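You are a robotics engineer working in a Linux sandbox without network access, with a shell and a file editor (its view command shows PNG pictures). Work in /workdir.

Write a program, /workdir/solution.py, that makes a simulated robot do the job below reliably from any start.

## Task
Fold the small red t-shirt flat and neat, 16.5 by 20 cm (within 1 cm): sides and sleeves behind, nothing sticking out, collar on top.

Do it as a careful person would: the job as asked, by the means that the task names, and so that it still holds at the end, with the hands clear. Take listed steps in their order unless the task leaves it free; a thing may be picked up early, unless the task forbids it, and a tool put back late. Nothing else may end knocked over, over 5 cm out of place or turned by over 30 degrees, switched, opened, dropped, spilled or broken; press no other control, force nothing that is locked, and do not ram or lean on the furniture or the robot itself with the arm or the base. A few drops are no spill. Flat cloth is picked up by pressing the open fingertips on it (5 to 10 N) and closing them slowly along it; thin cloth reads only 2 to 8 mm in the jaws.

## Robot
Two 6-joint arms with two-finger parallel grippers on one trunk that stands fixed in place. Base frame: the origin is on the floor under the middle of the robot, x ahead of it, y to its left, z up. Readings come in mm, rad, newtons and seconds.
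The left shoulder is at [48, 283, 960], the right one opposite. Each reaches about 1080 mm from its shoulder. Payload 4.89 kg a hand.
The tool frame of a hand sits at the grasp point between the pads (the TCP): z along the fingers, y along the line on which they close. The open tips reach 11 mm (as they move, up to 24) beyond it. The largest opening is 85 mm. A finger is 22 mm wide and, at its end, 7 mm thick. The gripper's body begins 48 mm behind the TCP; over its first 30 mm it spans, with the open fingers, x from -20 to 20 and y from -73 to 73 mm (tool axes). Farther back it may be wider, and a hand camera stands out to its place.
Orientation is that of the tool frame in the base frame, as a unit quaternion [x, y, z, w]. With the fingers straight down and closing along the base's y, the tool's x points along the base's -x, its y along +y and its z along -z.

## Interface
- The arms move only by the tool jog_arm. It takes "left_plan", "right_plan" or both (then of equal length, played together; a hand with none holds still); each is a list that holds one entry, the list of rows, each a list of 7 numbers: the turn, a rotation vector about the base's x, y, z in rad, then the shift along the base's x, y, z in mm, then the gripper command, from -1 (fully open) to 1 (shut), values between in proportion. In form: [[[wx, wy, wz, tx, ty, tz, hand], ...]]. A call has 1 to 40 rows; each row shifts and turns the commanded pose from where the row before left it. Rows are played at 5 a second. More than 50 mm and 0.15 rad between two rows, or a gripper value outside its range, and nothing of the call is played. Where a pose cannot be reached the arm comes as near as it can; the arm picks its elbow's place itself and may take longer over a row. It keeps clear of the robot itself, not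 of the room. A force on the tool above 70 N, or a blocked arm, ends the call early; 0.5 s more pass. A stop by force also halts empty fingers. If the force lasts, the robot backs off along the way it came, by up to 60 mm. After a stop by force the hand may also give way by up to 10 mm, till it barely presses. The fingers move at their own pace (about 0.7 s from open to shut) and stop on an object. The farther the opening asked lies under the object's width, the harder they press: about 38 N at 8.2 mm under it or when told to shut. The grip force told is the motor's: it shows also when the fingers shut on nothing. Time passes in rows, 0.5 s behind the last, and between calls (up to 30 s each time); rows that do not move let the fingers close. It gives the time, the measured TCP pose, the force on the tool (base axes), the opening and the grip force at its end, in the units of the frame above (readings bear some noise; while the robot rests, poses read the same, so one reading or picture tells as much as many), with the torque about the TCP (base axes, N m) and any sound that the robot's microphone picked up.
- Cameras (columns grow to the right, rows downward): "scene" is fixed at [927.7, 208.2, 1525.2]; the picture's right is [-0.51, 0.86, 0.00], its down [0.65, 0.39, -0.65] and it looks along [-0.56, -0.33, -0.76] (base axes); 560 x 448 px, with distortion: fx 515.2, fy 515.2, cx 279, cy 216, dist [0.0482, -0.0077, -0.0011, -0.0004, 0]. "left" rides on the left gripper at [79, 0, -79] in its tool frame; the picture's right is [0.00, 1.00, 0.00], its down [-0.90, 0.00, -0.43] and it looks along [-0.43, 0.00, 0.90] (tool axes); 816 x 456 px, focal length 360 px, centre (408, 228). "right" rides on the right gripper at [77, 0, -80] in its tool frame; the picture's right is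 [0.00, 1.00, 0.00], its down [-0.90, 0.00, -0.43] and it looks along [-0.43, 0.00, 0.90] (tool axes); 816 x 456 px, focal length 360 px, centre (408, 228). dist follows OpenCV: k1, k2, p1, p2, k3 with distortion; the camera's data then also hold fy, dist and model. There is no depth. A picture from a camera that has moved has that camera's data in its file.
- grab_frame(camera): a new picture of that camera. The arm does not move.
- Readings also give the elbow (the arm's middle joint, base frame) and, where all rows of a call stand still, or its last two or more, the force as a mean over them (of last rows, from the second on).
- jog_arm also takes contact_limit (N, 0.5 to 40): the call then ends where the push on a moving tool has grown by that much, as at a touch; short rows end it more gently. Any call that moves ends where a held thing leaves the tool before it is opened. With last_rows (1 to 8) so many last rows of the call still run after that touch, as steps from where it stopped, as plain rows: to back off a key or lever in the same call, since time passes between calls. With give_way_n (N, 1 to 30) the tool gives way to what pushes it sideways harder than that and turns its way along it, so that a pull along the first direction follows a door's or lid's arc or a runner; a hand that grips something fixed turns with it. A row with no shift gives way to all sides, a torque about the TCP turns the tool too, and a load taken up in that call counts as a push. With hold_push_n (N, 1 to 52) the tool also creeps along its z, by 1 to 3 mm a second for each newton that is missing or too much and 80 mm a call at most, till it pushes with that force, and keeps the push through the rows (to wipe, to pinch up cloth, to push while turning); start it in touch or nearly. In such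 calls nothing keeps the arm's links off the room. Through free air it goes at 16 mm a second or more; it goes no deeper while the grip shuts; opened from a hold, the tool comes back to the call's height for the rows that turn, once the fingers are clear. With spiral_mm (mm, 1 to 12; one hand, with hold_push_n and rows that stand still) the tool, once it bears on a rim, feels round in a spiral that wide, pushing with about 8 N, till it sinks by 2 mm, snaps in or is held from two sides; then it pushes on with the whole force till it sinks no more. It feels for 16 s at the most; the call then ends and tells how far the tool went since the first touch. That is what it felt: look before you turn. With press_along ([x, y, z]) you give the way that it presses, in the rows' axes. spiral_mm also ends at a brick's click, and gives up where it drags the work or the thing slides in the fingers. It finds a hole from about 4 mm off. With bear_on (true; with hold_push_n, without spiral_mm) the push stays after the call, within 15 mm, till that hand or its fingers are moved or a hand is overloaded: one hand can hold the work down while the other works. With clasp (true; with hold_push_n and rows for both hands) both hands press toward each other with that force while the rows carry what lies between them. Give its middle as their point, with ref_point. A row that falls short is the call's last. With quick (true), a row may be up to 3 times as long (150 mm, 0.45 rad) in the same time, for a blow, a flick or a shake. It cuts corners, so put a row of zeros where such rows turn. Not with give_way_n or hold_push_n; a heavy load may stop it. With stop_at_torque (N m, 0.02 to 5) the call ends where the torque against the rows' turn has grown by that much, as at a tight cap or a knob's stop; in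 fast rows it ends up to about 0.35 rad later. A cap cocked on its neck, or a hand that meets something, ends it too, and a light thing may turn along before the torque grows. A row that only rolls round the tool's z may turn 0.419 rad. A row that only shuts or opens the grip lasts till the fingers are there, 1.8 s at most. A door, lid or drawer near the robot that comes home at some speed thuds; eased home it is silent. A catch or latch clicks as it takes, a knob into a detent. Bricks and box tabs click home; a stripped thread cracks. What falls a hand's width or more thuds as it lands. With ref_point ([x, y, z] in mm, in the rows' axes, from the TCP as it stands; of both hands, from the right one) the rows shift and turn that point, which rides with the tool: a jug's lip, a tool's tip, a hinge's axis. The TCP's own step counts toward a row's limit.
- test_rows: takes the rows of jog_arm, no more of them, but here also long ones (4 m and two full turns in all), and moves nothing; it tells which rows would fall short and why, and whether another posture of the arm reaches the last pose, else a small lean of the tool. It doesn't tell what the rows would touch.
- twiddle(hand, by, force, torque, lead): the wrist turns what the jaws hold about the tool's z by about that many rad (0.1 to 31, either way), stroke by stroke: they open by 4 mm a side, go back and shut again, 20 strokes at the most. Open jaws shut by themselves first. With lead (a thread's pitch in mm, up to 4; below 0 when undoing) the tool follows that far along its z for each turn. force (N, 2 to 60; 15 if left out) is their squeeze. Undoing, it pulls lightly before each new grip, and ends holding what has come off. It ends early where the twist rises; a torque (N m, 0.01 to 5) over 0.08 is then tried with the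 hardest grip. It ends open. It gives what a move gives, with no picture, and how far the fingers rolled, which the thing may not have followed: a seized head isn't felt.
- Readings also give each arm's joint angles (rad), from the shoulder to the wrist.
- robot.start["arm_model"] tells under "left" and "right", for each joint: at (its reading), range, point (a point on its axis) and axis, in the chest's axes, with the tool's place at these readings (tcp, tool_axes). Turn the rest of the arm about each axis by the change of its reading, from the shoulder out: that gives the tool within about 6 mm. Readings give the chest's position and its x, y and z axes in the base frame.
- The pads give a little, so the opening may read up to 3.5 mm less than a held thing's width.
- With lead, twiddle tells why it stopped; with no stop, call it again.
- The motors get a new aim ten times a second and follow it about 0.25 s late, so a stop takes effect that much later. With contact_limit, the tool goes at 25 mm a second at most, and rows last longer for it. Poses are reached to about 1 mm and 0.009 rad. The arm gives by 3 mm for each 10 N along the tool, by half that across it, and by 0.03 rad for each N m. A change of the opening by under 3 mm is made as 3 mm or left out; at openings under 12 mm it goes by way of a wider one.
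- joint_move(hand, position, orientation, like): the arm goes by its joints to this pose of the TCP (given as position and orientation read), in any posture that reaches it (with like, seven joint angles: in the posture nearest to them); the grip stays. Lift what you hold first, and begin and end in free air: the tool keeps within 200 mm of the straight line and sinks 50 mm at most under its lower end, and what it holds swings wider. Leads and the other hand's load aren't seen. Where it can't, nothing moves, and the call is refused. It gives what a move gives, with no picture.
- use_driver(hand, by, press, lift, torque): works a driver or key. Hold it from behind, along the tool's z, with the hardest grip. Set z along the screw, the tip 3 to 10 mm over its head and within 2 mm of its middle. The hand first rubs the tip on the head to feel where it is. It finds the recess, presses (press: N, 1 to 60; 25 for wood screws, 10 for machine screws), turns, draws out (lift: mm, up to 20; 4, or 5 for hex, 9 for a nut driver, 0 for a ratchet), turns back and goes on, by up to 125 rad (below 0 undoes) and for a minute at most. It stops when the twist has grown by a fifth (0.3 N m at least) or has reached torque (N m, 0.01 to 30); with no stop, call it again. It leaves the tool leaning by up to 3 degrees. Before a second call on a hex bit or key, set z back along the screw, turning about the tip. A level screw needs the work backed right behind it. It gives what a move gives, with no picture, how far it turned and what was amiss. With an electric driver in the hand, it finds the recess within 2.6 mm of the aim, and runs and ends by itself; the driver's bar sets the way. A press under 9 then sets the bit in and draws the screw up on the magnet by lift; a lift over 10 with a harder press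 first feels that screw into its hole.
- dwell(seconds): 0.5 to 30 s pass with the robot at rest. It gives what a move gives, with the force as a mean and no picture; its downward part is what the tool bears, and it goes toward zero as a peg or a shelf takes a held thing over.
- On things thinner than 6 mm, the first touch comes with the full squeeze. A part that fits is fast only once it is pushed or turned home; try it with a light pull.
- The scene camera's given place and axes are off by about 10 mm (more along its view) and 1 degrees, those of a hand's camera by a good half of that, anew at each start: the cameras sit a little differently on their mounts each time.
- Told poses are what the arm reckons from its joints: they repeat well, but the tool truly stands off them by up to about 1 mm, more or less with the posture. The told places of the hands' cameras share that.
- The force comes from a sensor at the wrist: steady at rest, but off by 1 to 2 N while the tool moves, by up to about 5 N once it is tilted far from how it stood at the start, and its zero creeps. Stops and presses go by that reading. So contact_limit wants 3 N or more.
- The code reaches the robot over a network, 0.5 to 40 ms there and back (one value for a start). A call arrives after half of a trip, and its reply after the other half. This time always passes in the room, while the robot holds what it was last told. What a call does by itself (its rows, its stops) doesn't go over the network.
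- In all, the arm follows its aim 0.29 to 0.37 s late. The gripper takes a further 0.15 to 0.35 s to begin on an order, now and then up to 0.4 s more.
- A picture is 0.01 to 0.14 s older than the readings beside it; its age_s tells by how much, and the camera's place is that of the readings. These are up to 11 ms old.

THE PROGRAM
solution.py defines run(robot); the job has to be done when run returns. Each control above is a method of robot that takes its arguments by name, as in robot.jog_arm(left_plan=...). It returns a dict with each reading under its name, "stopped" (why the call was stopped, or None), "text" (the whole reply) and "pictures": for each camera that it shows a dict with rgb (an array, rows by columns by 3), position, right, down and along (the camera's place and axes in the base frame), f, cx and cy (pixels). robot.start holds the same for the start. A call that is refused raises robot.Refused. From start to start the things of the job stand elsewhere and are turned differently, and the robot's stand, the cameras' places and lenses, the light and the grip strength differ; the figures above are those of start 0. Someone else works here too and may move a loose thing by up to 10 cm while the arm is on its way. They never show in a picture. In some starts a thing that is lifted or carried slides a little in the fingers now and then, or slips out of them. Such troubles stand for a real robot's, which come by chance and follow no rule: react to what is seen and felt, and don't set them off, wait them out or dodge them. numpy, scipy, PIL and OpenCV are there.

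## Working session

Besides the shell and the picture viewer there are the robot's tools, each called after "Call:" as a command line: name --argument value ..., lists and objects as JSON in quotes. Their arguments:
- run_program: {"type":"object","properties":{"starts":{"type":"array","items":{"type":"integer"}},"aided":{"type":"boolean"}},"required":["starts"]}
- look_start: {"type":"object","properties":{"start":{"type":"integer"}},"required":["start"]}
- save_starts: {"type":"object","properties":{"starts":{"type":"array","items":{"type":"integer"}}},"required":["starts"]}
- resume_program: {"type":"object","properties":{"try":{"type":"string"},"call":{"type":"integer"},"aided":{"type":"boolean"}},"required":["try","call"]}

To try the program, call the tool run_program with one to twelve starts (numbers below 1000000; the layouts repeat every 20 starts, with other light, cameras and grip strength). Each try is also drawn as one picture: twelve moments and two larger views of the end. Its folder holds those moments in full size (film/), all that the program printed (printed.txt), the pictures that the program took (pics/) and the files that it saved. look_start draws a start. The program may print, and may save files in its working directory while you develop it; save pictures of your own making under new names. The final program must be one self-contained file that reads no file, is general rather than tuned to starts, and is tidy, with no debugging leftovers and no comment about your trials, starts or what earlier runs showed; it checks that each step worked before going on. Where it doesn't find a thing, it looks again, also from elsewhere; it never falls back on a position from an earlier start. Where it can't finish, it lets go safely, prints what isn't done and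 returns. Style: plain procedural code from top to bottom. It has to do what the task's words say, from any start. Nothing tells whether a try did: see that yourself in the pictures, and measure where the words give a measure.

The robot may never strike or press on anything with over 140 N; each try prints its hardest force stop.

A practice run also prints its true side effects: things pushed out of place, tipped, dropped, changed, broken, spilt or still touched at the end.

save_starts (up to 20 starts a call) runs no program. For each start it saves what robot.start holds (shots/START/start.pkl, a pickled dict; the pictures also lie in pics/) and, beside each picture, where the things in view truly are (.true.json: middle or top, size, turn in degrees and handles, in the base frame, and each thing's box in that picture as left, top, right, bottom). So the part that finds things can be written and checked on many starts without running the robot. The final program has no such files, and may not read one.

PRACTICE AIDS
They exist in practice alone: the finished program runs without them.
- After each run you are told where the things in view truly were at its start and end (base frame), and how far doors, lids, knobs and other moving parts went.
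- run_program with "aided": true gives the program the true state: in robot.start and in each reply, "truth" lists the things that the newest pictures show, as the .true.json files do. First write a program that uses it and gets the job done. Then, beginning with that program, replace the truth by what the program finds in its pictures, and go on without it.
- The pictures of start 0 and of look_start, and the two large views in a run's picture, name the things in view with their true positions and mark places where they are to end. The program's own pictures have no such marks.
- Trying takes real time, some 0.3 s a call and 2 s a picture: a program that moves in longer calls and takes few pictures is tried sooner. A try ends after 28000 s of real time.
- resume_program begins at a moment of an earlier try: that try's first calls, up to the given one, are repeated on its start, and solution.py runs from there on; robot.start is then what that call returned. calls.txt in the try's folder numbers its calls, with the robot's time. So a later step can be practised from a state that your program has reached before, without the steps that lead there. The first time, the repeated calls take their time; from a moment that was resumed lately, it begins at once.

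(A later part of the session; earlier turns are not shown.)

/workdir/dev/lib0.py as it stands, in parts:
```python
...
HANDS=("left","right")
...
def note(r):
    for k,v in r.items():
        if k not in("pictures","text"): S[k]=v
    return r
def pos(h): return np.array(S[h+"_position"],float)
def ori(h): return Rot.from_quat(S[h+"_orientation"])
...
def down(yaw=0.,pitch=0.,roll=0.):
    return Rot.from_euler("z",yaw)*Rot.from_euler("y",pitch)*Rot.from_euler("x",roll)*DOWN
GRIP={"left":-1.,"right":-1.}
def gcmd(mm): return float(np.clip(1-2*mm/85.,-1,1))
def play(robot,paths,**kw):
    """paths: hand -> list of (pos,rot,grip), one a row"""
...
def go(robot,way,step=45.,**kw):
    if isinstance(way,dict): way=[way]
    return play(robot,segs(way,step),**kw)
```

```bash
cd /workdir; ls -R runs/003_start2; cat runs/003_start2/calls.txt; head -c 7000 runs/003_start2/printed.txt
```

```text
runs/003_start2:
calls.txt
film
film.png
pics
printed.txt
solution.py

runs/003_start2/film:
00_0s.png
01_0s.png
02_5s.png
03_5s.png
04_16s.png
05_16s.png
06_17s.png
07_17s.png
08_20s.png
09_20s.png
10_20s.png
11_20s.png

runs/003_start2/pics:
000_left.json
000_left.png
000_right.json
000_right.png
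000_scene.json
000_scene.png
002_left.json
002_left.png
010_scene.json
010_scene.png
011_left.json
011_left.png
013_scene.json
013_scene.png
014_left.json
014_left.png
1 2.5 s jog_arm
2 2.5 s grab_frame
3 5.2 s jog_arm
4 7.4 s jog_arm
5 9.6 s jog_arm
6 15.6 s jog_arm
7 17.1 s jog_arm
8 17.1 s grab_frame
9 17.1 s grab_frame
10 20.0 s jog_arm
11 20.0 s grab_frame
12 20.0 s grab_frame
{'name': 'small red t-shirt', 'centre': [473.0, -41.0, 742.0], 'corners': [[272.0, -197.0, 742.0], [580.0, -268.0, 743.0], [567.0, 192.0, 743.0], [264.0, 104.0, 742.0]], 'top_z': 749.0, 'own_corners': [[264.0, 104.0, 742.0], [272.0, -197.0, 742.0], [580.0, -268.0, 743.0], [567.0, 192.0, 743.0]], 'lies_open': 1.0, 'neck': [653.0, -36.0, 742.0]}
  jog 9 {} clock 2.5 real 3.2 stopped None {'left': ([532.4, -40.5, 1129.1], [0.1, 0.0, 0.4], 85.3), 'right': ([450.3, -449.5, 1049.6], [-0.9, 0.7, 0.0], 85.3)}
clock: 2.5
left_position: [532.4, -40.5, 1129.1]
left_orientation: [0.0, 0.989, 0.0, 0.15]
left_force: [0.1, 0.0, 0.4]
left_ft_torque: [0.0, 0.04, -0.02]
left_opening: 85.3
left_grasp_force: 0.1
left_joint angles: [0.634, 0.257, 0.0, 1.405, 1.908, 1.747, 0.611]
left_elbow: [142.8, 351.0, 1371.0]
right_position: [450.3, -449.5, 1049.6]
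right_orientation: [0.001, 1.0, 0.001, 0.002]
right_force: [-0.9, 0.7, 0.0]
right_ft_torque: [-0.08, -0.1, 0.0]
right_opening: 85.3
right_grasp_force: 0.0
right_joint angles: [-0.426, -0.279, 0.0, 2.047, 1.77, 1.567, -0.426]
right_elbow: [-44.0, -364.9, 1369.1]
left joints allow a turn about the tool's z of: [3.665, -2.443]
right joints allow a turn about the tool's z of: [3.491, -2.618]
chest position: [-0.2, -0.1, 959.9]
chest axes: [[1.0, -0.0001, 0.0001], [0.0001, 1.0, 0.0001], [-0.0001, -0.0001, 1.0]]
dict_keys([])
taken
  jog 10 {} clock 5.2 real 2.6 stopped None {'left': ([290.3, 44.7, 790.8], [0.2, 0.3, -0.2], 50.4), 'right': ([294.5, -135.6, 790.0], [-0.4, -0.9, 0.2], 50.4)}
  jog 11 {'contact_limit': 4} clock 7.4 real 7.6 stopped stopped in row 8 (left hand): the force on the tool changed by as much as was asked; the commanded pose now lies on the row's line, as far along as the tool got {'left': ([290.9, 44.4, 763.3], [-0.5, 0.2, 2.5], 50.4)}
clock: 7.4
left_position: [290.9, 44.4, 763.3]
left_orientation: [-0.013, 1.0, -0.001, 0.0]
left_force: [-0.5, 0.2, 2.5]
left_ft_torque: [0.01, -0.03, 0.01]
left_opening: 50.4
left_grasp_force: 0.0
left_joint angles: [0.71, 0.358, 0.0, 2.334, 2.693, 1.569, 0.735]
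left_elbow: [168.0, 318.1, 1358.0]
right_position: [294.8, -135.8, 790.1]
right_orientation: [-0.015, 1.0, 0.0, -0.002]
right_force: [-0.2, -0.9, 0.2]
right_ft_torque: [0.12, -0.05, 0.02]
right_opening: 50.4
right_grasp_force: 0.2
right_joint angles: [0.506, 0.15, 0.0, 2.513, 2.66, 1.569, 0.478]
right_elbow: [112.1, -382.9, 1379.9]
left joints allow a turn about the tool's z of: [3.665, -2.269]
chest position: [-0.1, -0.0, 959.9]
chest axes: [[1.0, 0.0, 0.0], [0.0, 1.0, 0.0], [0.0, 0.0, 1.0]]
stopped in row 8 (left hand): the force on the tool changed by as much as was asked; the commanded pose now lies on the row's line, as far along as the tool got
  jog 11 {'contact_limit': 4} clock 9.6 real 12.1 stopped stopped in row 8 (right hand): the force on the tool changed by as much as was asked; the commanded pose now lies on the row's line, as far along as the tool got {'right': ([295.3, -136.0, 763.3], [-0.5, -0.4, 2.5], 50.4)}
clock: 9.6
left_position: [290.8, 44.4, 763.6]
left_orientation: [-0.013, 1.0, -0.002, 0.0]
left_force: [-0.3, 0.2, 1.0]
left_ft_torque: [-0.02, -0.04, 0.01]
left_opening: 50.4
left_grasp_force: 0.1
left_joint angles: [0.71, 0.356, 0.0, 2.334, 2.693, 1.569, 0.735]
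left_elbow: [168.0, 318.1, 1358.0]
right_position: [295.3, -136.0, 763.3]
right_orientation: [-0.015, 1.0, -0.001, -0.002]
right_force: [-0.5, -0.4, 2.5]
right_ft_torque: [0.02, -0.08, 0.01]
right_opening: 50.4
right_grasp_force: 0.2
right_joint angles: [0.506, 0.25, 0.0, 2.527, 2.773, 1.571, 0.478]
right_elbow: [148.1, -363.0, 1372.0]
right joints allow a turn about the tool's z of: [2.443, -3.491]
chest position: [-0.2, -0.0, 959.9]
chest axes: [[1.0, 0.0, 0.0001], [0.0, 1.0, 0.0], [-0.0001, 0.0, 1.0]]
stopped in row 8 (right hand): the force on the tool changed by as much as was asked; the commanded pose now lies on the row's line, as far along as the tool got
  jog 18 {'hold_push_n': 7} clock 15.6 real 40.9 stopped None {'left': ([291.5, 41.9, 766.5], [0.3, -6.9, 7.0], 4.4), 'right': ([296.4, -133.8, 766.4], [-1.4, 8.8, 5.6], 4.4)}
clock: 15.6
left_position: [291.5, 41.9, 766.5]
left_orientation: [-0.012, 1.0, -0.006, 0.003]
left_force: [0.3, -6.9, 7.0]
left_mean force: [-0.16, -2.78, 7.31]
left_ft_torque: [-0.12, 0.0, -0.01]
left_opening: 4.4
left_grasp_force: 43.9
left_joint angles: [0.71, 0.351, 0.0, 2.334, 2.697, 1.566, 0.735]
left_elbow: [166.2, 319.1, 1359.0]
right_position: [296.4, -133.8, 766.4]
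right_orientation: [-0.015, 1.0, 0.003, 0.001]
right_force: [-1.4, 8.8, 5.6]
right_mean force: [-0.8, 3.11, 7.41]
right_ft_torque: [0.13, -0.16, 0.01]
right_opening: 4.4
right_grasp_force: 43.9
right_joint angles: [0.508, 0.241, 0.0, 2.525, 2.77, 1.567, 0.478]
right_elbow: [145.1, -364.9, 1372.9]
left joints allow a turn about the tool's z of: [3.665, -2.269]
right joints allow a turn about the tool's z of: [2.443, -3.491]
chest position: [-0.2, -0.0, 959.9]
chest axes: [[1.0, 0.0, 0.0001], [0.0, 1.0, 0.0], [-0.0001, 0.0, 1.0]]
  jog 4 {} clock 17.1 real 9.9 stopped None {'left': ([290.7, 42.1, 823.3], [-0.3, -8.3, -0.5], 4.4), 'right': ([295.7, -133.6, 824.3], [-0.4, 8.6, 0.3], 4.4)}
clock: 17.1
left_position: [290.7, 42.1, 823.3]
left_orientation: [-0.012, 1.0, -0.006, 0.002]
left_force: [-0.3, -8.3, -0.5]
left_ft_torque: [-0.16, -0.06, -0.01]
left_opening: 4.4
left_grasp_force: 43.8
left_joint angles: [0.712, 0.195, 0.0, 2.299, 2.505, 1.564, 0.735]
left_elbow: [118.0, 360.9, 1376.9]
right_position: [295.7, -133.6, 824.3]
right_orientation: [-0.015, 1.0, 0.002, 0.0]
right_force: [-0.4, 8.6, 0.3]
right_ft_torque: [0.13, -0.05, 0.01]
right_opening: 4.4
right_grasp_force: 43.8
right_joint angles: [0.51, 0.04, 0.0, 2.48, 2.522, 1.567, 0.48]
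right_elbow: [71.0, -406.1, 1385.0]
left joints allow a turn about the tool's z of: [3.665, -2.269]
right joints allow a turn about the tool's z of: [2.443, -3.491]
chest position: [-0.2, -0.0, 959.9]
chest axes: [[1.0, 0.0, 0.0001], [0.0, 1.0, 0.0], [-0.0001, 0.0, 1.0]]
  jog 11 {} clock 20.0 real 16.7 stopped None {'left': ([439.9, 46.9, 1022.7], [-0.4, -8.3, -0.2], 4.4), 'right': ([445.2, -129.5, 1023.5], [-0.3, 8.9, -0.6], 4.4)}
clock: 20.0
left_position: [439.9, 46.9, 1022.7]
left_orientation: [-0.011, 1.0, -0.006, 0.001]
left_force: [-0.4, -8.3, -0.2]
left_ft_torque: [-0.2, -0.07, -0.01]
left_opening: 4.4
left_grasp_force: 43.7
left_joint angles: [0.518, 0.093, 0.0, 1.785, 1.887, 1.562, 0.541]
left_elbow: [91.0, 394.1, 1383.1]
right_position: [445.2, -129.5, 1023.5]
right_orientation: [-0.016, 1.0, 0.002, -0.001]
right_force: [-0.3, 8.9, -0.6]
right_ft_torque: [0.1, -0.03, 0.01]
right_opening: 4.4
right_grasp_force: 43.4
right_joint angles: [0.363, -0.023, 0.0, 1.904, 1.88, 1.566, 0.332]
right_elbow: [48.1, -417.1, 1384.9]
left joints allow a turn about the tool's z of: [3.491, -2.443]
right joints allow a turn about the tool's z of: [2.618, -3.316]
chest position: [-0.1, -0.0, 959.9]
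chest axes: [[1.0, 0.0,
```

View /workdir/runs/003_start2/film.png

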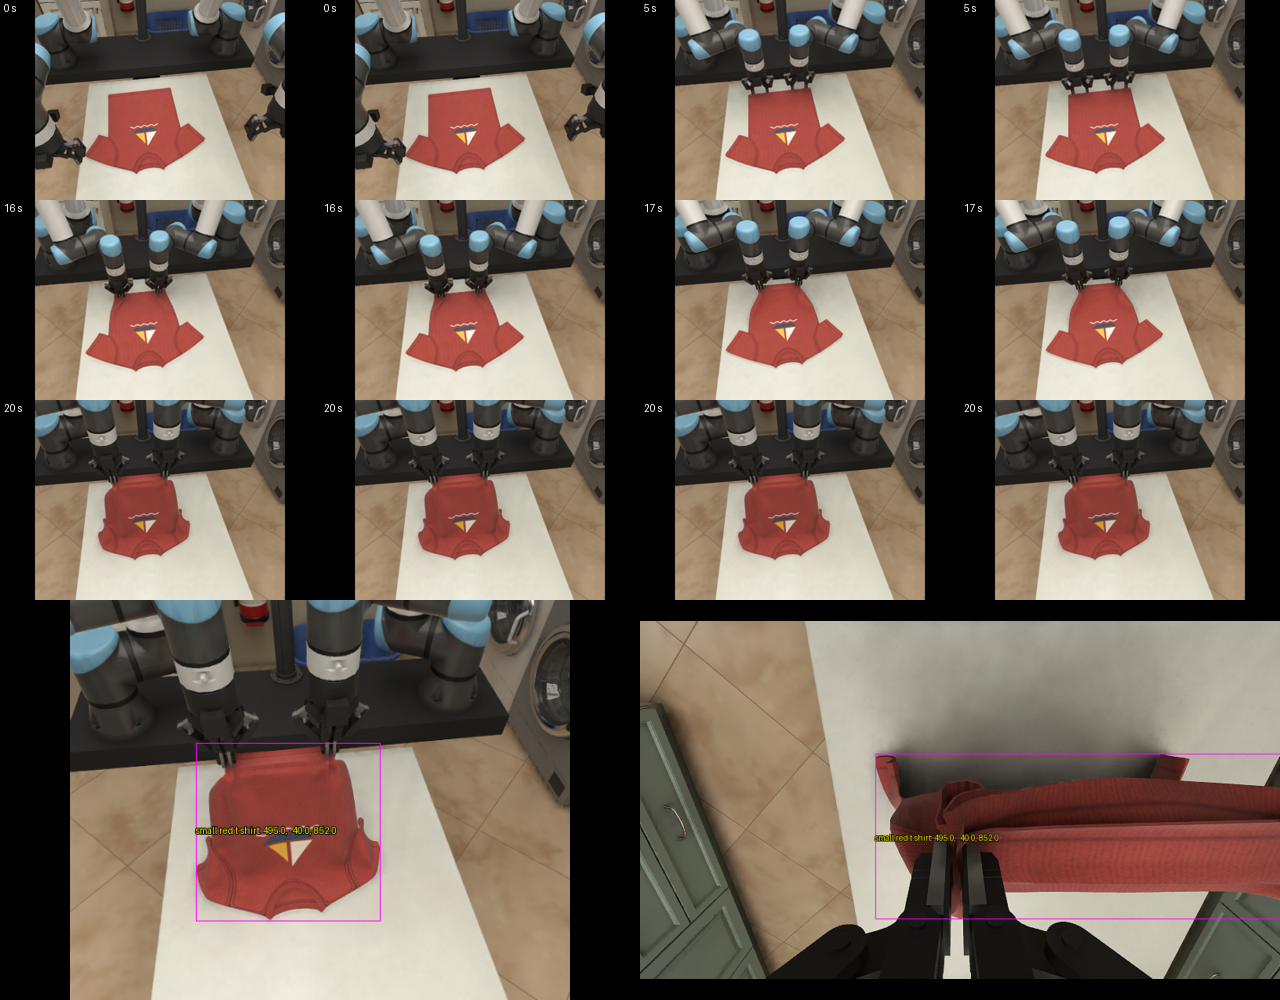

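```bash
cd /workdir/runs/003_start2/pics; python3 -c "
import cv2,numpy as np
a=[cv2.imread(f) for f in ['002_left.png','011_left.png','014_left.png']]
s=[cv2.resize(cv2.imread(f)[120:420,100:440],None,fx=2.28,fy=2.28,interpolation=cv2.INTER_CUBIC) for f in ['010_scene.png','013_scene.png']]
L=np.vstack(a);R=np.vstack(s); R=cv2.resize(R,(R.shape[1],L.shape[0]))
cv2.imwrite('/workdir/pics/t.png',np.hstack([L,R]))"
```

```text
(no output)
```

View /workdir/pics/t.png

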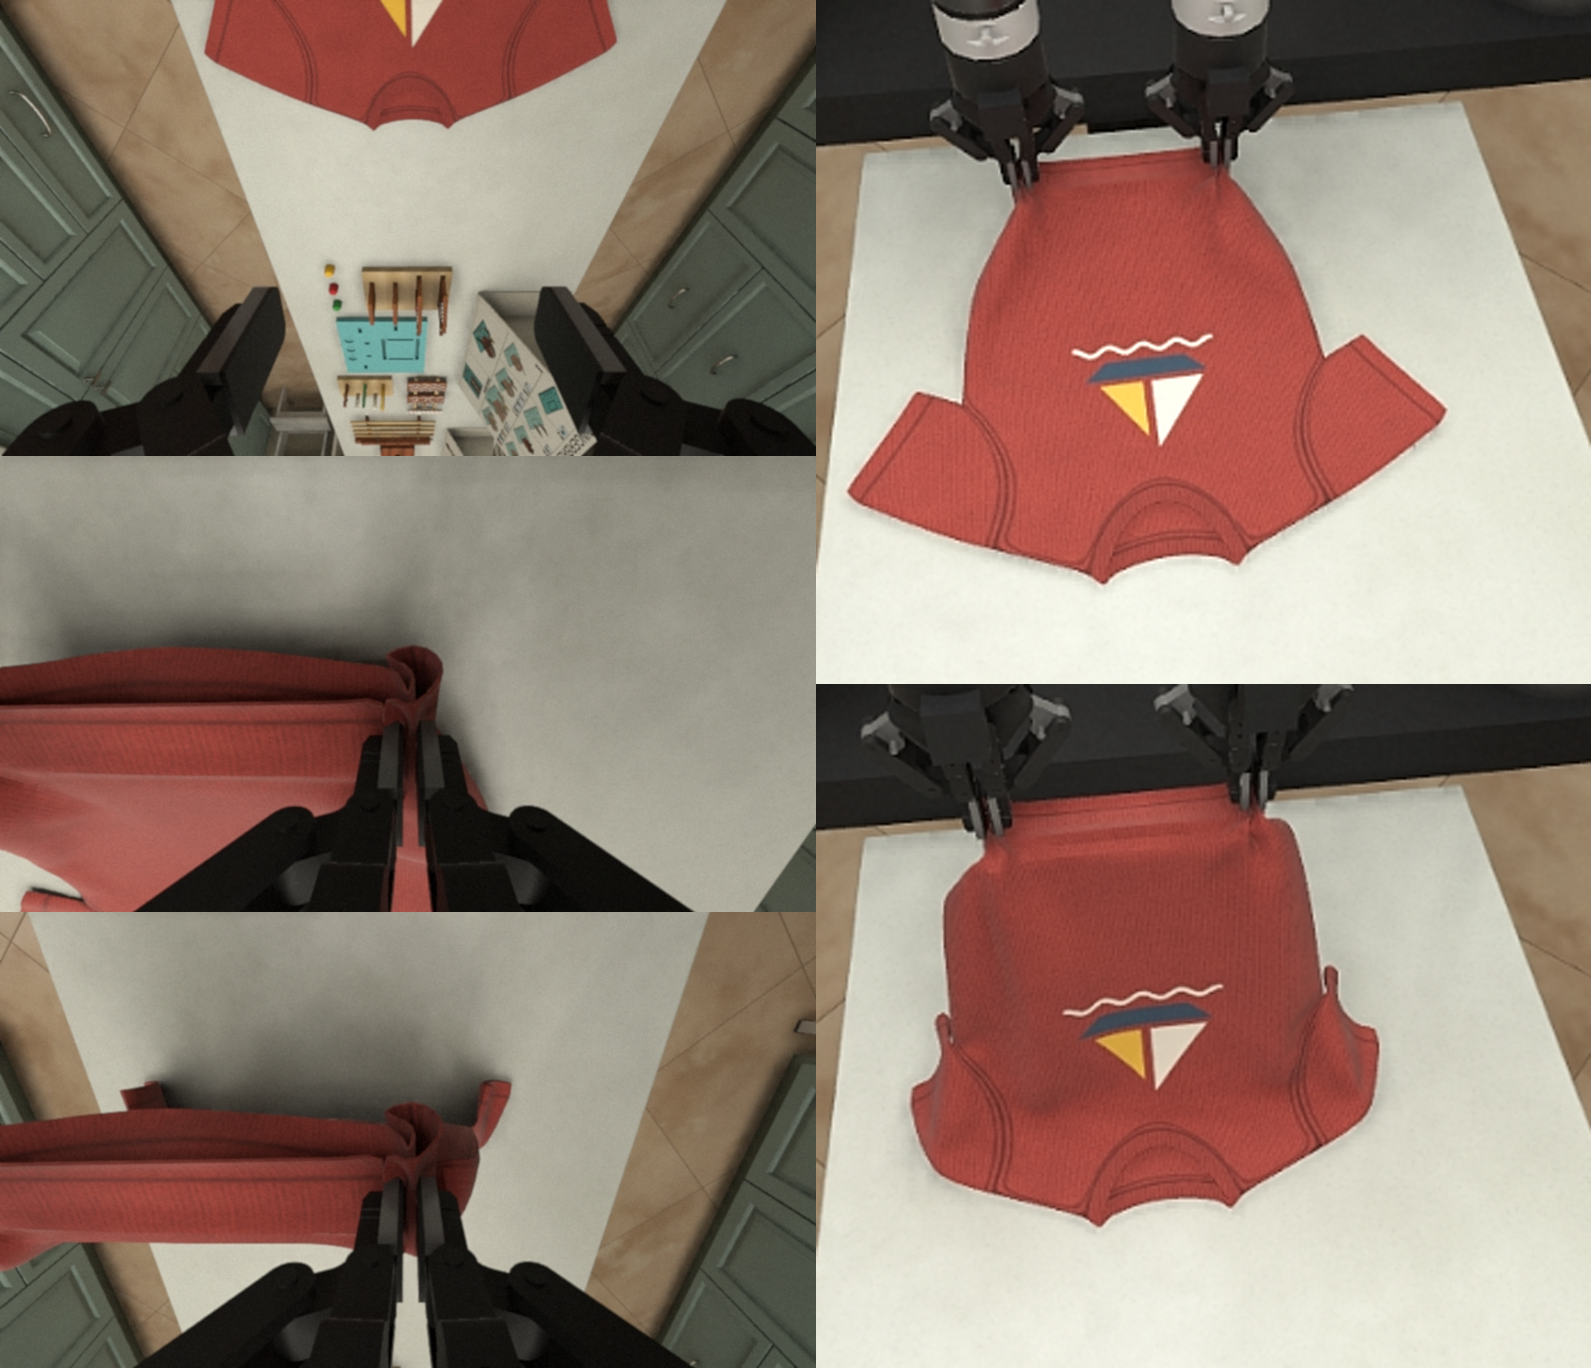

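```bash
cd /workdir; which gcc g++ cc clang; python3 -c "import cv2,scipy,numpy;print(cv2.__version__,scipy.__version__,numpy.__version__)"; cat > dev/viz.py <<'EOF'
import numpy as np, cv2, json, sys, glob, os
def load(f):
    p=json.load(open(f[:-4]+'.json')); p={k:(np.array(v) if isinstance(v,list) else v) for k,v in p.items()}
    p['rgb']=cv2.imread(f)[:,:,::-1].copy(); return p
def project(p,P):
    d=P-p['position']; z=d@p['along']; z=np.where(z>1,z,np.nan); x=d@p['right']/z; y=d@p['down']/z
    if 'dist' in p:
        k1,k2,p1,p2,k3=p['dist']; r=x*x+y*y; g=1+k1*r+k2*r*r+k3*r**3
        x,y=x*g+2*p1*x*y+p2*(r+2*x*x),y*g+p1*(r+2*y*y)+2*p2*x*y
    return np.stack([p['f']*x+p['cx'],p.get('fy',p['f'])*y+p['cy']],-1)
def ortho(p,c,yaw=0,half=(280,280),z=743,s=1.5,grid=50):
    u=np.array([np.cos(yaw),np.sin(yaw),0]); v=np.array([-u[1],u[0],0])
    a=half[0]-np.arange(int(2*half[0]*s))/s; b=half[1]-np.arange(int(2*half[1]*s))/s
    P=np.array([c[0],c[1],z])+a[:,None,None]*u+b[None,:,None]*v
    q=np.nan_to_num(project(p,P),nan=-1).astype(np.float32)
    im=cv2.remap(p['rgb'][:,:,::-1].copy(),q[...,0],q[...,1],cv2.INTER_CUBIC)
    if grid:
        for x in range(-500,501,grid):
            for y in range(-500,501,grid):
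                cv2.drawMarker(im,(int((half[1]-y)*s),int((half[0]-x)*s)),(255,255,0) if x or y else (0,255,0),cv2.MARKER_CROSS,5,1)
    return im
EOF
python3 - <<'EOF'
import sys; sys.path.insert(0,'/workdir/dev')
from viz import *
ims=[]
for st,cam in[(0,'left'),(2,'scene')]:
    T=json.load(open(f'/workdir/shots/{st}/pics/000_scene.true.json'))['things'][0]
    hm=(np.array(T['own_corners'][0])+T['own_corners'][1])/2; d=np.array(T['neck'])-hm; yaw=np.arctan2(d[1],d[0]); print(np.linalg.norm(d))
    u=d/np.linalg.norm(d); v=np.array([-u[1],u[0],0]); print([((np.array(c)-hm)@u,(np.array(c)-hm)@v) for c in T['own_corners']])
    ims.append(ortho(load(f'/workdir/shots/{st}/pics/000_{cam}.png'),hm+u*200,yaw,(230,260)))
cv2.imwrite('/workdir/pics/t.png',np.hstack(ims))
EOF
```

```text
4.12.0 1.16.1 2.3.5
384.7349737156735
[(np.float64(-0.28071271752854754), np.float64(150.8804864797639)), (np.float64(0.28071271752854754), np.float64(-150.8804864797639)), (np.float64(306.2731699746163), np.float64(-230.28839604656554)), (np.float64(305.2698819286346), np.float64(230.59769987421274))]
385.1431552033607
[(np.float64(0.1045065956806309), np.float64(150.55311049052244)), (np.float64(-0.1045065956806309), np.float64(-150.55311049052244)), (np.float64(305.84536790691), np.float64(-229.92359802744662)), (np.float64(305.39099140395075), np.float64(230.25983663963646))]which: no gcc in (/usr/local/sbin:/usr/local/bin:/usr/sbin:/usr/bin:/sbin:/bin)
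which: no g++ in (/usr/local/sbin:/usr/local/bin:/usr/sbin:/usr/bin:/sbin:/bin)
which: no cc in (/usr/local/sbin:/usr/local/bin:/usr/sbin:/usr/bin:/sbin:/bin)
which: no clang in (/usr/local/sbin:/usr/local/bin:/usr/sbin:/usr/bin:/sbin:/bin)
```

View /workdir/pics/t.png

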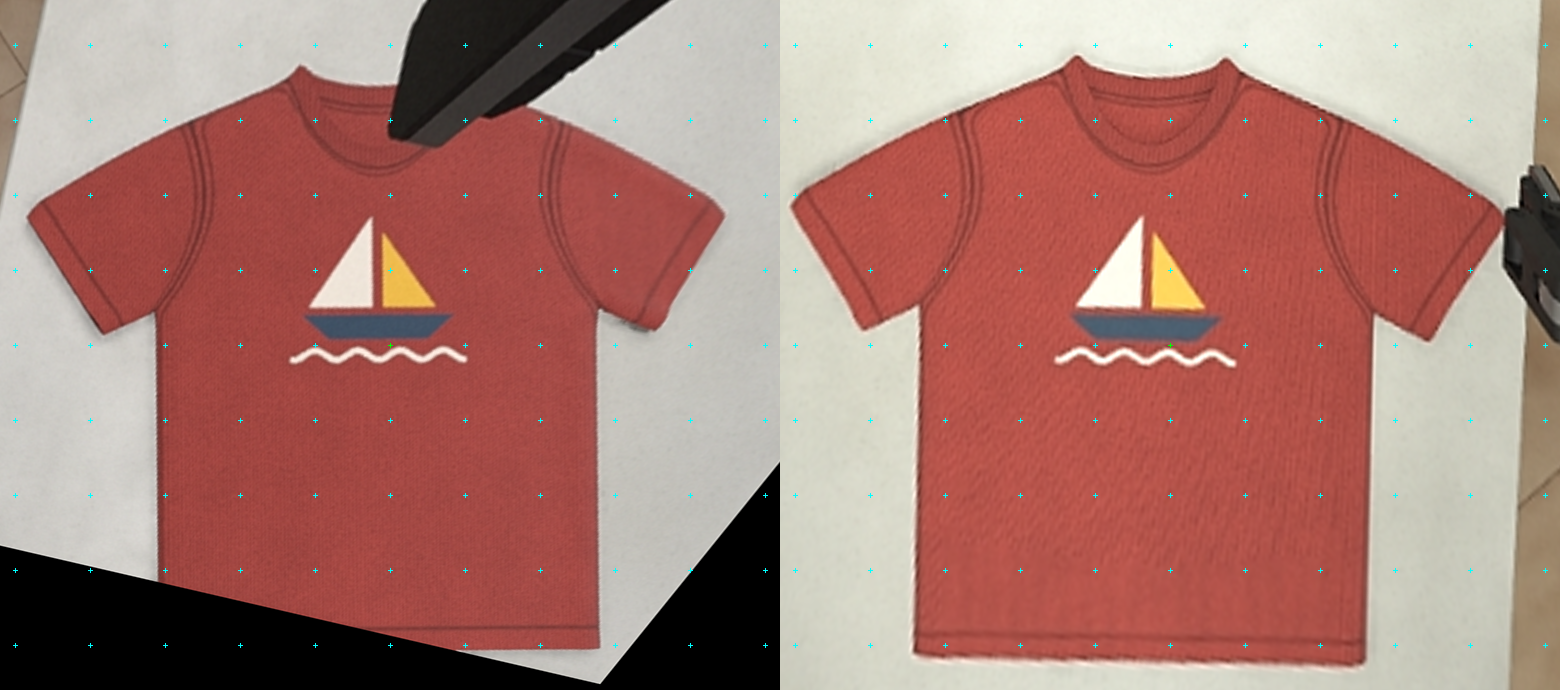

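```bash
cd /workdir; cat >> dev/lib0.py <<'EOF'
TZ=740.
def truth(r): return [t for t in r["truth"] if "shirt" in t["name"]][0]
def frame(T):
    hm=(np.array(T["own_corners"][0])+np.array(T["own_corners"][1]))/2; d=np.array(T["neck"])-hm; yaw=np.arctan2(d[1],d[0]); hm[2]=TZ
    u=np.array([np.cos(yaw),np.sin(yaw),0]); v=np.array([-u[1],u[0],0]); return hm,u,v,yaw
Z=np.array([0,0,1.]); TIP=24.
def tip(h): return pos(h)+ori(h).apply([0,0,TIP])
def at(t,R,g): return (np.array(t,float)-R.apply([0,0,TIP]),R,g)
def pinch(robot,spots,w=30,push=7,h0=8):
    """spots: hand->(xy,R)"""
    go(robot,[{h:at([p[0],p[1],TZ+z],R,gcmd(w)) for h,(p,R) in spots.items()} for z in (70,h0)])
    ws=[w]*3+list(np.linspace(w,12,max(2,int((w-12)/4)+1)))[1:]+[0,0]
    return play(robot,{h:[(pos(h),ori(h),gcmd(x)) for x in ws] for h in spots},hold_push_n=push)
def snap(robot,*cams):
    for c in cams or ("scene",):
        r=robot.grab_frame(camera=c)
        if "truth" in r:
            for t in r["truth"]:
                if "shirt" in t["name"]: print("    T",{k:t[k] for k in t if k not in("name","box","corners")})
def overview(robot,c,hand="left",z=1130):
    o="right" if hand=="left" else "left"; s=1 if hand=="left" else -1
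    go(robot,[{h:([*pos(h)[:2],max(pos(h)[2],900)],ori(h),GRIP[h]) for h in HANDS},{hand:([c[0]+110,c[1],z],down(0,0.44),-1),o:([450,-s*380,1000],down(),-1)}])
    snap(robot,hand,"scene")
EOF
cat > dev/e2.py <<'EOF'
import os
def run(robot):
    print(os.getcwd(),time.time())
    r=note(robot.start); T=truth(r); hm,u,v,yaw=frame(T)
    if abs(T["centre"][0]-473)<3:
        P={"left":hm+u*20+v*82,"right":hm+u*355+v*82}
        pinch(robot,{h:(P[h],down(yaw)) for h in HANDS}); snap(robot)
        E={"left":-u*2,"right":u*2}
        W=lambda dv,z,roll,g=1:{h:at(P[h]+E[h]+v*dv+Z*z,down(yaw,0,roll),g) for h in HANDS}
        go(robot,[W(0,30,0),W(-110,175,0)],step=25); snap(robot,"scene","left")
        go(robot,[W(-110,150,0),W(-70,110,-.3)],step=20); snap(robot,"scene","left")
        go(robot,[W(0,45,-.6),W(30,12,-.7)],step=20); snap(robot,"scene","left")
        go(robot,[W(30,12,-.7,gcmd(16))]*3+[W(55,40,-.7,gcmd(16))],step=15); snap(robot)
    else:
        P={"left":hm+u*350+v*115,"right":hm+u*350-v*115}
        pinch(robot,{h:(P[h],down(yaw+(np.pi/2 if h=="right" else -np.pi/2))) for h in HANDS}); snap(robot)
        def W(du,z,pitch,g=1): return {h:at(P[h]+u*du+Z*z,Rot.from_rotvec(v*pitch)*down(yaw+(np.pi/2 if h=="right" else -np.pi/2)),g) for h in HANDS}
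        go(robot,[W(0,30,0),W(-20,410,0)],step=40); snap(robot)
        go(robot,[W(60,380,0),W(-20,330,0),W(-200,150,-.3)],step=30); snap(robot)
        go(robot,[W(-330,35,-.6),W(-360,12,-.7)],step=30); snap(robot)
        go(robot,[W(-360,12,-.7,gcmd(16))]*3+[W(-385,40,-.7,gcmd(16))],step=15); snap(robot)
    overview(robot,hm+u*200)
    print(time.time())
EOF
cat dev/lib0.py dev/e2.py > solution.py
```

```text
(no output)
```

Call:
run_program --starts '[2,8]' --aided true

```text
start 2: the program ran to its end; ended at 22 s after 17 calls; force stops 0; side effects: kid tee is still touched; picture: runs/004_start2/film.png
truly, at the start (base frame, mm): small red t-shirt middle [473.0, -41.0, 742.0], its own corners (two of the hem, then the upper outer ends) [[264.0, 104.0, 742.0], [272.0, -197.0, 742.0], [580.0, -268.0, 743.0], [567.0, 192.0, 743.0]], the middle of its top edge [653.0, -36.0, 742.0], 100% lying open; yellow gumdrop middle [950.0, -185.0, 750.0], turned 0.0 degrees; red gumdrop middle [1005.0, -185.0, 750.0], turned 0.0 degrees; gingerbread side middle [1010.0, -108.0, 775.0], turned 0.0 degrees; gingerbread side middle [1010.0, -63.0, 775.0], turned 0.0 degrees; door gable middle [1010.0, -19.0, 792.0], turned 0.0 degrees; wall rack middle [1010.0, -40.0, 747.0], turned 0.0 degrees
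truly, at the end (base frame, mm): small red t-shirt middle [475.0, -28.0, 745.0], its own corners (two of the hem, then the upper outer ends) [[270.0, 18.0, 742.0], [274.0, -155.0, 743.0], [582.0, -226.0, 742.0], [564.0, -32.0, 741.0]], the middle of its top edge [652.0, 6.0, 742.0], 78% lying open
0], [271.0, -173.0, 743.0], [578.0, -248.0, 742.0], [575.0, -50.0, 778.0]], 'lies_open': 0.44, 'neck': [654.0, -79.0, 842.0]}
    T {'centre': [474.0, -98.0, 824.0], 'top_z': 924.0, 'own_corners': [[268.0, -69.0, 860.0], [271.0, -173.0, 743.0], [578.0, -248.0, 742.0], [575.0, -49.0, 778.0]], 'lies_open': 0.44, 'neck': [654.0, -79.0, 842.0]}
  jog 6 {} clock 16.6 real 19.9 stopped None {'left': ([285.7, -26.5, 872.8], [0.3, 0.1, 0.4], 3.9), 'right': ([624.9, -17.0, 872.7], [-1.1, 0.9, -0.8], 3.9)}
    T {'centre': [475.0, -72.0, 780.0], 'top_z': 860.0, 'own_corners': [[268.0, -31.0, 796.0], [272.0, -171.0, 743.0], [578.0, -248.0, 743.0], [563.0, -44.0, 741.0]], 'lies_open': 0.55, 'neck': [654.0, -39.0, 781.0]}
    T {'centre': [475.0, -71.0, 780.0], 'top_z': 860.0, 'own_corners': [[268.0, -31.0, 796.0], [272.0, -171.0, 743.0], [578.0, -248.0, 743.0], [563.0, -44.0, 741.0]], 'lies_open': 0.55, 'neck': [654.0, -39.0, 781.0]}
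  jog 9 {} clock 19.1 real 33.4 stopped None {'left': ([283.6, 81.7, 770.4], [0.6, 0.2, 0.7], 3.6), 'right': ([621.2, 90.6, 769.9], [-2.8, 0.3, -1.0], 3.9)}
    T {'centre': [474.0, -27.0, 746.0], 'top_z': 760.0, 'own_corners': [[268.0, 18.0, 743.0], [273.0, -155.0, 744.0], [581.0, -226.0, 743.0], [564.0, -32.0, 741.0]], 'lies_open': 0.79, 'neck': [652.0, 7.0, 742.0]}
    T {'centre': [474.0, -27.0, 746.0], 'top_z': 760.0, 'own_corners': [[268.0, 18.0, 742.0], [273.0, -155.0, 744.0], [581.0, -226.0, 743.0], [564.0, -32.0, 741.0]], 'lies_open': 0.79, 'neck': [652.0, 7.0, 742.0]}
  jog 6 {} clock 20.6 real 12.1 stopped None {'left': ([281.1, 81.9, 771.4], [0.4, 0.1, 0.4], 15.6), 'right': ([621.0, 98.5, 779.9], [-2.1, 0.4, -1.0], 16.1)}
    T {'centre': [475.0, -28.0, 745.0], 'top_z': 760.0, 'own_corners': [[270.0, 18.0, 742.0], [274.0, -155.0, 743.0], [582.0, -226.0, 742.0], [564.0, -32.0, 741.0]], 'lies_open': 0.78, 'neck': [652.0, 6.0, 742.0]}
  jog 15 {} clock 21.5 real 4.2 stopped None {'left': ([281.1, 82.0, 773.6], [0.5, 0.2, 0.2], 15.6), 'right': ([621.0, 98.4, 820.0], [-1.5, 0.7, -1.0], 16.1)}
    T {'centre': [475.0, -28.0, 745.0], 'top_z': 760.0, 'own_corners': [[270.0, 18.0, 742.0], [274.0, -155.0, 743.0], [582.0, -226.0, 742.0], [564.0, -32.0, 741.0]], 'lies_open': 0.78, 'neck': [652.0, 6.0, 742.0]}
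    T {'centre': [475.0, -28.0, 745.0], 'top_z': 760.0, 'own_corners': [[270.0, 18.0, 742.0], [274.0, -155.0, 743.0], [582.0, -226.0, 742.0], [564.0, -32.0, 741.0]], 'lies_open': 0.78, 'neck': [652.0, 6.0, 742.0]}
1798259571.0694966

start 8: the program ran to its end; ended at 28 s after 14 calls; force stops 0; side effects: none; picture: runs/004_start8/film.png
truly, at the start (base frame, mm): small red t-shirt middle [500.0, -15.0, 742.0], its own corners (two of the hem, then the upper outer ends) [[305.0, 149.0, 742.0], [286.0, -151.0, 742.0], [586.0, -251.0, 743.0], [615.0, 209.0, 743.0]], the middle of its top edge [680.0, -26.0, 742.0], 100% lying open
truly, at the end (base frame, mm): small red t-shirt middle [420.0, -10.0, 745.0], its own corners (two of the hem, then the upper outer ends) [[629.0, 124.0, 742.0], [568.0, -140.0, 748.0], [353.0, -168.0, 741.0], [366.0, 166.0, 741.0]], the middle of its top edge [248.0, -1.0, 742.0], 93% lying open
ock 12.4 real 78.4 stopped None {'left': ([652.6, 90.5, 766.4], [0.4, -1.1, 6.3], 3.0), 'right': ([636.8, -137.7, 765.9], [-1.2, -0.2, 7.0], 4.2)}
    T {'centre': [512.0, -14.0, 743.0], 'top_z': 756.0, 'own_corners': [[319.0, 150.0, 742.0], [298.0, -151.0, 742.0], [601.0, -249.0, 743.0], [635.0, 203.0, 744.0]], 'lies_open': 1.0, 'neck': [679.0, -24.0, 742.0]}
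  jog 11 {} clock 15.4 real 26.4 stopped None {'left': ([631.6, 92.6, 1170.6], [-0.2, -1.4, -0.5], 3.0), 'right': ([617.2, -138.2, 1170.9], [0.2, 0.9, -0.5], 4.2)}
    T {'centre': [621.0, -23.0, 1009.0], 'top_z': 1159.0, 'own_corners': [[604.0, 121.0, 809.0], [579.0, -162.0, 812.0], [598.0, -207.0, 1068.0], [646.0, 174.0, 1084.0]], 'lies_open': 0.18, 'neck': [655.0, -23.0, 1140.0]}
  jog 16 {} clock 19.3 real 40.4 stopped None {'left': ([445.6, 103.8, 913.6], [-0.1, -2.3, -0.4], 2.7), 'right': ([430.6, -125.4, 913.4], [0.2, 0.7, 0.0], 4.2)}
    T {'centre': [488.0, -14.0, 793.0], 'top_z': 906.0, 'own_corners': [[645.0, 120.0, 742.0], [583.0, -135.0, 744.0], [418.0, -188.0, 807.0], [479.0, 174.0, 822.0]], 'lies_open': 0.52, 'neck': [477.0, -12.0, 888.0]}
  jog 9 {} clock 21.9 real 27.5 stopped None {'left': ([277.8, 115.3, 769.8], [0.2, -4.3, 0.2], 2.7), 'right': ([263.3, -114.3, 770.9], [-0.8, 0.1, -1.0], 4.2)}
    T {'centre': [422.0, -8.0, 746.0], 'top_z': 791.0, 'own_corners': [[630.0, 124.0, 742.0], [569.0, -140.0, 748.0], [353.0, -167.0, 741.0], [366.0, 166.0, 741.0]], 'lies_open': 0.87, 'neck': [303.0, 0.0, 777.0]}
  jog 6 {} clock 23.6 real 10.0 stopped None {'left': ([261.0, 116.8, 788.3], [0.4, -3.7, -0.1], 15.6), 'right': ([254.8, -114.0, 778.3], [-0.6, -0.3, -1.3], 16.0)}
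    T {'centre': [420.0, -10.0, 745.0], 'top_z': 764.0, 'own_corners': [[629.0, 124.0, 742.0], [568.0, -140.0, 748.0], [353.0, -168.0, 741.0], [366.0, 166.0, 741.0]], 'lies_open': 0.93, 'neck': [248.0, -1.0, 742.0]}
  jog 18 {} clock 28.0 real 6.6 stopped None {'left': ([604.5, -13.8, 1130.7], [-0.6, 0.9, -0.6], 85.1), 'right': ([450.6, -379.1, 1000.2], [0.0, 0.3, -0.1], 85.1)}
    T {'centre': [420.0, -10.0, 745.0], 'top_z': 764.0, 'own_corners': [[629.0, 124.0, 742.0], [568.0, -140.0, 748.0], [353.0, -168.0, 741.0], [366.0, 166.0, 741.0]], 'lies_open': 0.93, 'neck': [248.0, -1.0, 742.0]}
    T {'centre': [420.0, -10.0, 745.0], 'top_z': 764.0, 'own_corners': [[629.0, 124.0, 742.0], [568.0, -140.0, 748.0], [353.0, -168.0, 741.0], [366.0, 166.0, 741.0]], 'lies_open': 0.93, 'neck': [248.0, -1.0, 742.0]}
1798259586.1973908
```

```bash
cd /workdir; grep -v "^    T" runs/004_start2/printed.txt; grep -v "^    T" runs/004_start8/printed.txt; cat > dev/sheet.py <<'EOF'
import sys,glob; sys.path.insert(0,'/workdir/dev')
from viz import *
# usage: sheet.py rundir [cams] [cols] [from]: crop of the red area in each picture
d=sys.argv[1]; cams=sys.argv[2].split(',') if len(sys.argv)>2 else ['scene']; cols=int(sys.argv[3]) if len(sys.argv)>3 else 3
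lo=int(sys.argv[4]) if len(sys.argv)>4 else 1; hi=int(sys.argv[5]) if len(sys.argv)>5 else 9999
fs=[f for f in sorted(glob.glob(d+'/pics/*.png')) if f[:-4].split('_')[-1] in cams and lo<=int(os.path.basename(f)[:3])<=hi]
W=1400//cols; H=int(W*.75); out=[]
for f in fs:
    im=cv2.imread(f); b,g,r=[im[...,i].astype(float) for i in range(3)]
    m=((r>1.9*g)&(r>1.8*b)&(r>50)).astype(np.uint8); n,l,st,_=cv2.connectedComponentsWithStats(m)
    if n>1:
        x,y,w,h,_=st[1+np.argmax(st[1:,4])]; cx,cy=x+w/2,y+h/2; s=min(W/(w+50),H/(h+50),3.5)
    else: cx,cy=im.shape[1]/2,im.shape[0]/2; s=W/im.shape[1]
    o=cv2.warpAffine(im,np.array([[s,0,W/2-s*cx],[0,s,H/2-s*cy]]),(W,H),flags=cv2.INTER_CUBIC)
    out.append(cv2.putText(o,os.path.basename(f)[:-4],(4,18),0,.6,(255,255,0),2))
while len(out)%cols: out.append(np.zeros((H,W,3),np.uint8))
cv2.imwrite(os.environ.get('OUT','/workdir/pics/t.png'),np.vstack([np.hstack(out[i:i+cols]) for i in range(0,len(out),cols)]))
EOF
python3 dev/sheet.py runs/004_start2 scene,left 4; OUT=pics/t2.png python3 dev/sheet.py runs/004_start8 scene,left 4
```

```text
/workdir/runs/004_start2 1798259383.7930086
  jog 14 {} clock 3.5 real 5.3 stopped None {'left': ([284.7, 36.1, 772.0], [-0.3, 0.0, 0.6], 29.9), 'right': ([620.2, 46.2, 771.5], [-1.5, -0.2, 0.5], 29.9)}
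  jog 9 {'hold_push_n': 7} clock 12.0 real 69.5 stopped None {'left': ([285.3, 36.2, 766.4], [1.4, -1.4, 7.2], 3.9), 'right': ([620.7, 46.3, 766.0], [-0.3, -0.5, 6.7], 3.9)}
  jog 10 {} clock 14.7 real 28.0 stopped None {'left': ([286.0, -73.3, 936.7], [0.4, 0.0, -0.2], 3.9), 'right': ([625.2, -65.2, 935.8], [-1.2, 0.5, 0.0], 3.9)}
  jog 6 {} clock 16.6 real 19.9 stopped None {'left': ([285.7, -26.5, 872.8], [0.3, 0.1, 0.4], 3.9), 'right': ([624.9, -17.0, 872.7], [-1.1, 0.9, -0.8], 3.9)}
  jog 9 {} clock 19.1 real 33.4 stopped None {'left': ([283.6, 81.7, 770.4], [0.6, 0.2, 0.7], 3.6), 'right': ([621.2, 90.6, 769.9], [-2.8, 0.3, -1.0], 3.9)}
  jog 6 {} clock 20.6 real 12.1 stopped None {'left': ([281.1, 81.9, 771.4], [0.4, 0.1, 0.4], 15.6), 'right': ([621.0, 98.5, 779.9], [-2.1, 0.4, -1.0], 16.1)}
  jog 15 {} clock 21.5 real 4.2 stopped None {'left': ([281.1, 82.0, 773.6], [0.5, 0.2, 0.2], 15.6), 'right': ([621.0, 98.4, 820.0], [-1.5, 0.7, -1.0], 16.1)}
1798259571.0694966
/workdir/runs/004_start8 1798259383.4593933
  jog 15 {} clock 3.7 real 3.7 stopped None {'left': ([652.5, 90.8, 772.5], [0.2, 0.0, -0.5], 29.6), 'right': ([636.9, -138.1, 772.8], [0.3, 0.1, 0.2], 30.0)}
  jog 9 {'hold_push_n': 7} clock 12.4 real 78.4 stopped None {'left': ([652.6, 90.5, 766.4], [0.4, -1.1, 6.3], 3.0), 'right': ([636.8, -137.7, 765.9], [-1.2, -0.2, 7.0], 4.2)}
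  jog 11 {} clock 15.4 real 26.4 stopped None {'left': ([631.6, 92.6, 1170.6], [-0.2, -1.4, -0.5], 3.0), 'right': ([617.2, -138.2, 1170.9], [0.2, 0.9, -0.5], 4.2)}
  jog 16 {} clock 19.3 real 40.4 stopped None {'left': ([445.6, 103.8, 913.6], [-0.1, -2.3, -0.4], 2.7), 'right': ([430.6, -125.4, 913.4], [0.2, 0.7, 0.0], 4.2)}
  jog 9 {} clock 21.9 real 27.5 stopped None {'left': ([277.8, 115.3, 769.8], [0.2, -4.3, 0.2], 2.7), 'right': ([263.3, -114.3, 770.9], [-0.8, 0.1, -1.0], 4.2)}
  jog 6 {} clock 23.6 real 10.0 stopped None {'left': ([261.0, 116.8, 788.3], [0.4, -3.7, -0.1], 15.6), 'right': ([254.8, -114.0, 778.3], [-0.6, -0.3, -1.3], 16.0)}
  jog 18 {} clock 28.0 real 6.6 stopped None {'left': ([604.5, -13.8, 1130.7], [-0.6, 0.9, -0.6], 85.1), 'right': ([450.6, -379.1, 1000.2], [0.0, 0.3, -0.1], 85.1)}
1798259586.1973908
```

View /workdir/pics/t.png

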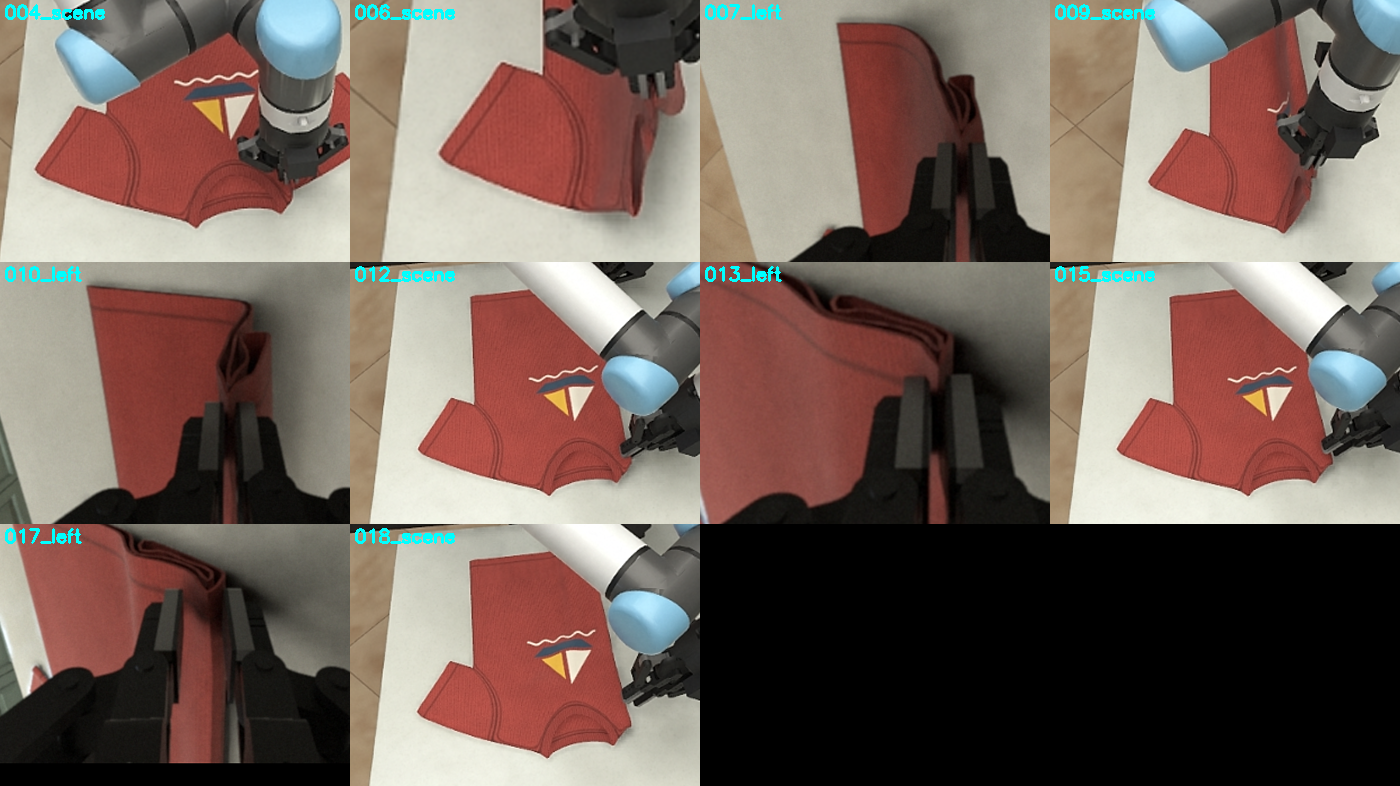

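View /workdir/pics/t2.png

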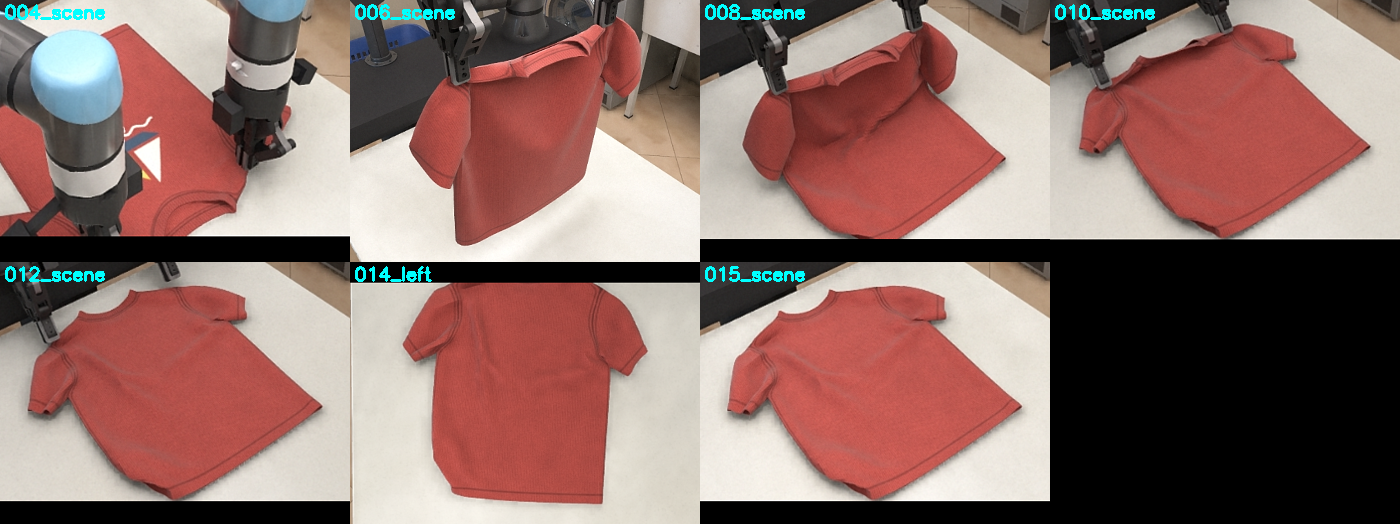

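```bash
cd /workdir; cat > dev/e3.py <<'EOF'
def test(robot,way,label):
    rows={}
    for h in way[0]:
        p,R=pos(h),ori(h); rr=[]
        for w in way:
            q,Q,g=w[h]; rr.append([*map(float,(Q*R.inv()).as_rotvec()),*map(float,np.array(q)-p),float(g)]); p,R=np.array(q,float),Q
        rows[h+"_plan"]=[rr]
    t=time.time()
    try: r=robot.test_rows(**rows); print(label,"|",r["text"],"|",[k for k in r],"%.1f"%(time.time()-t))
    except robot.Refused as e: print(label,"refused",e)
def run(robot):
    r=note(robot.start); T=truth(r); hm,u,v,yaw=frame(T)
    for near,far in (("left","right"),("right","left")):
      for tilt in (.7,.35):
        P={near:hm+u*20+v*82,far:hm+u*355+v*82}
        W=lambda dv,z,roll,g=1:{h:at(P[h]+v*dv+Z*z,down(yaw,0,roll),g) for h in HANDS}
        test(robot,[W(0,200,0),W(0,3,0),W(-110,175,0),W(30,12,-tilt),W(55,40,-tilt),W(55,140,-tilt)],f"side near={near} tilt={tilt}")
    for d in (65,55,45):
        P={"left":hm+u*195+v*d,"right":hm+u*195-v*d}
        def W(du,z,pitch,g=1): return {h:at(P[h]+u*du+Z*z,Rot.from_rotvec(v*pitch)*down(yaw+(np.pi/2 if h=="right" else -np.pi/2)),g) for h in HANDS}
        test(robot,[W(0,200,0),W(0,3,0),W(150,220,0),W(-30,12,-.6),W(-60,60,-.6)],f"half {d}")
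EOF
cat dev/lib0.py dev/e3.py > solution.py
```

```text
(no output)
```

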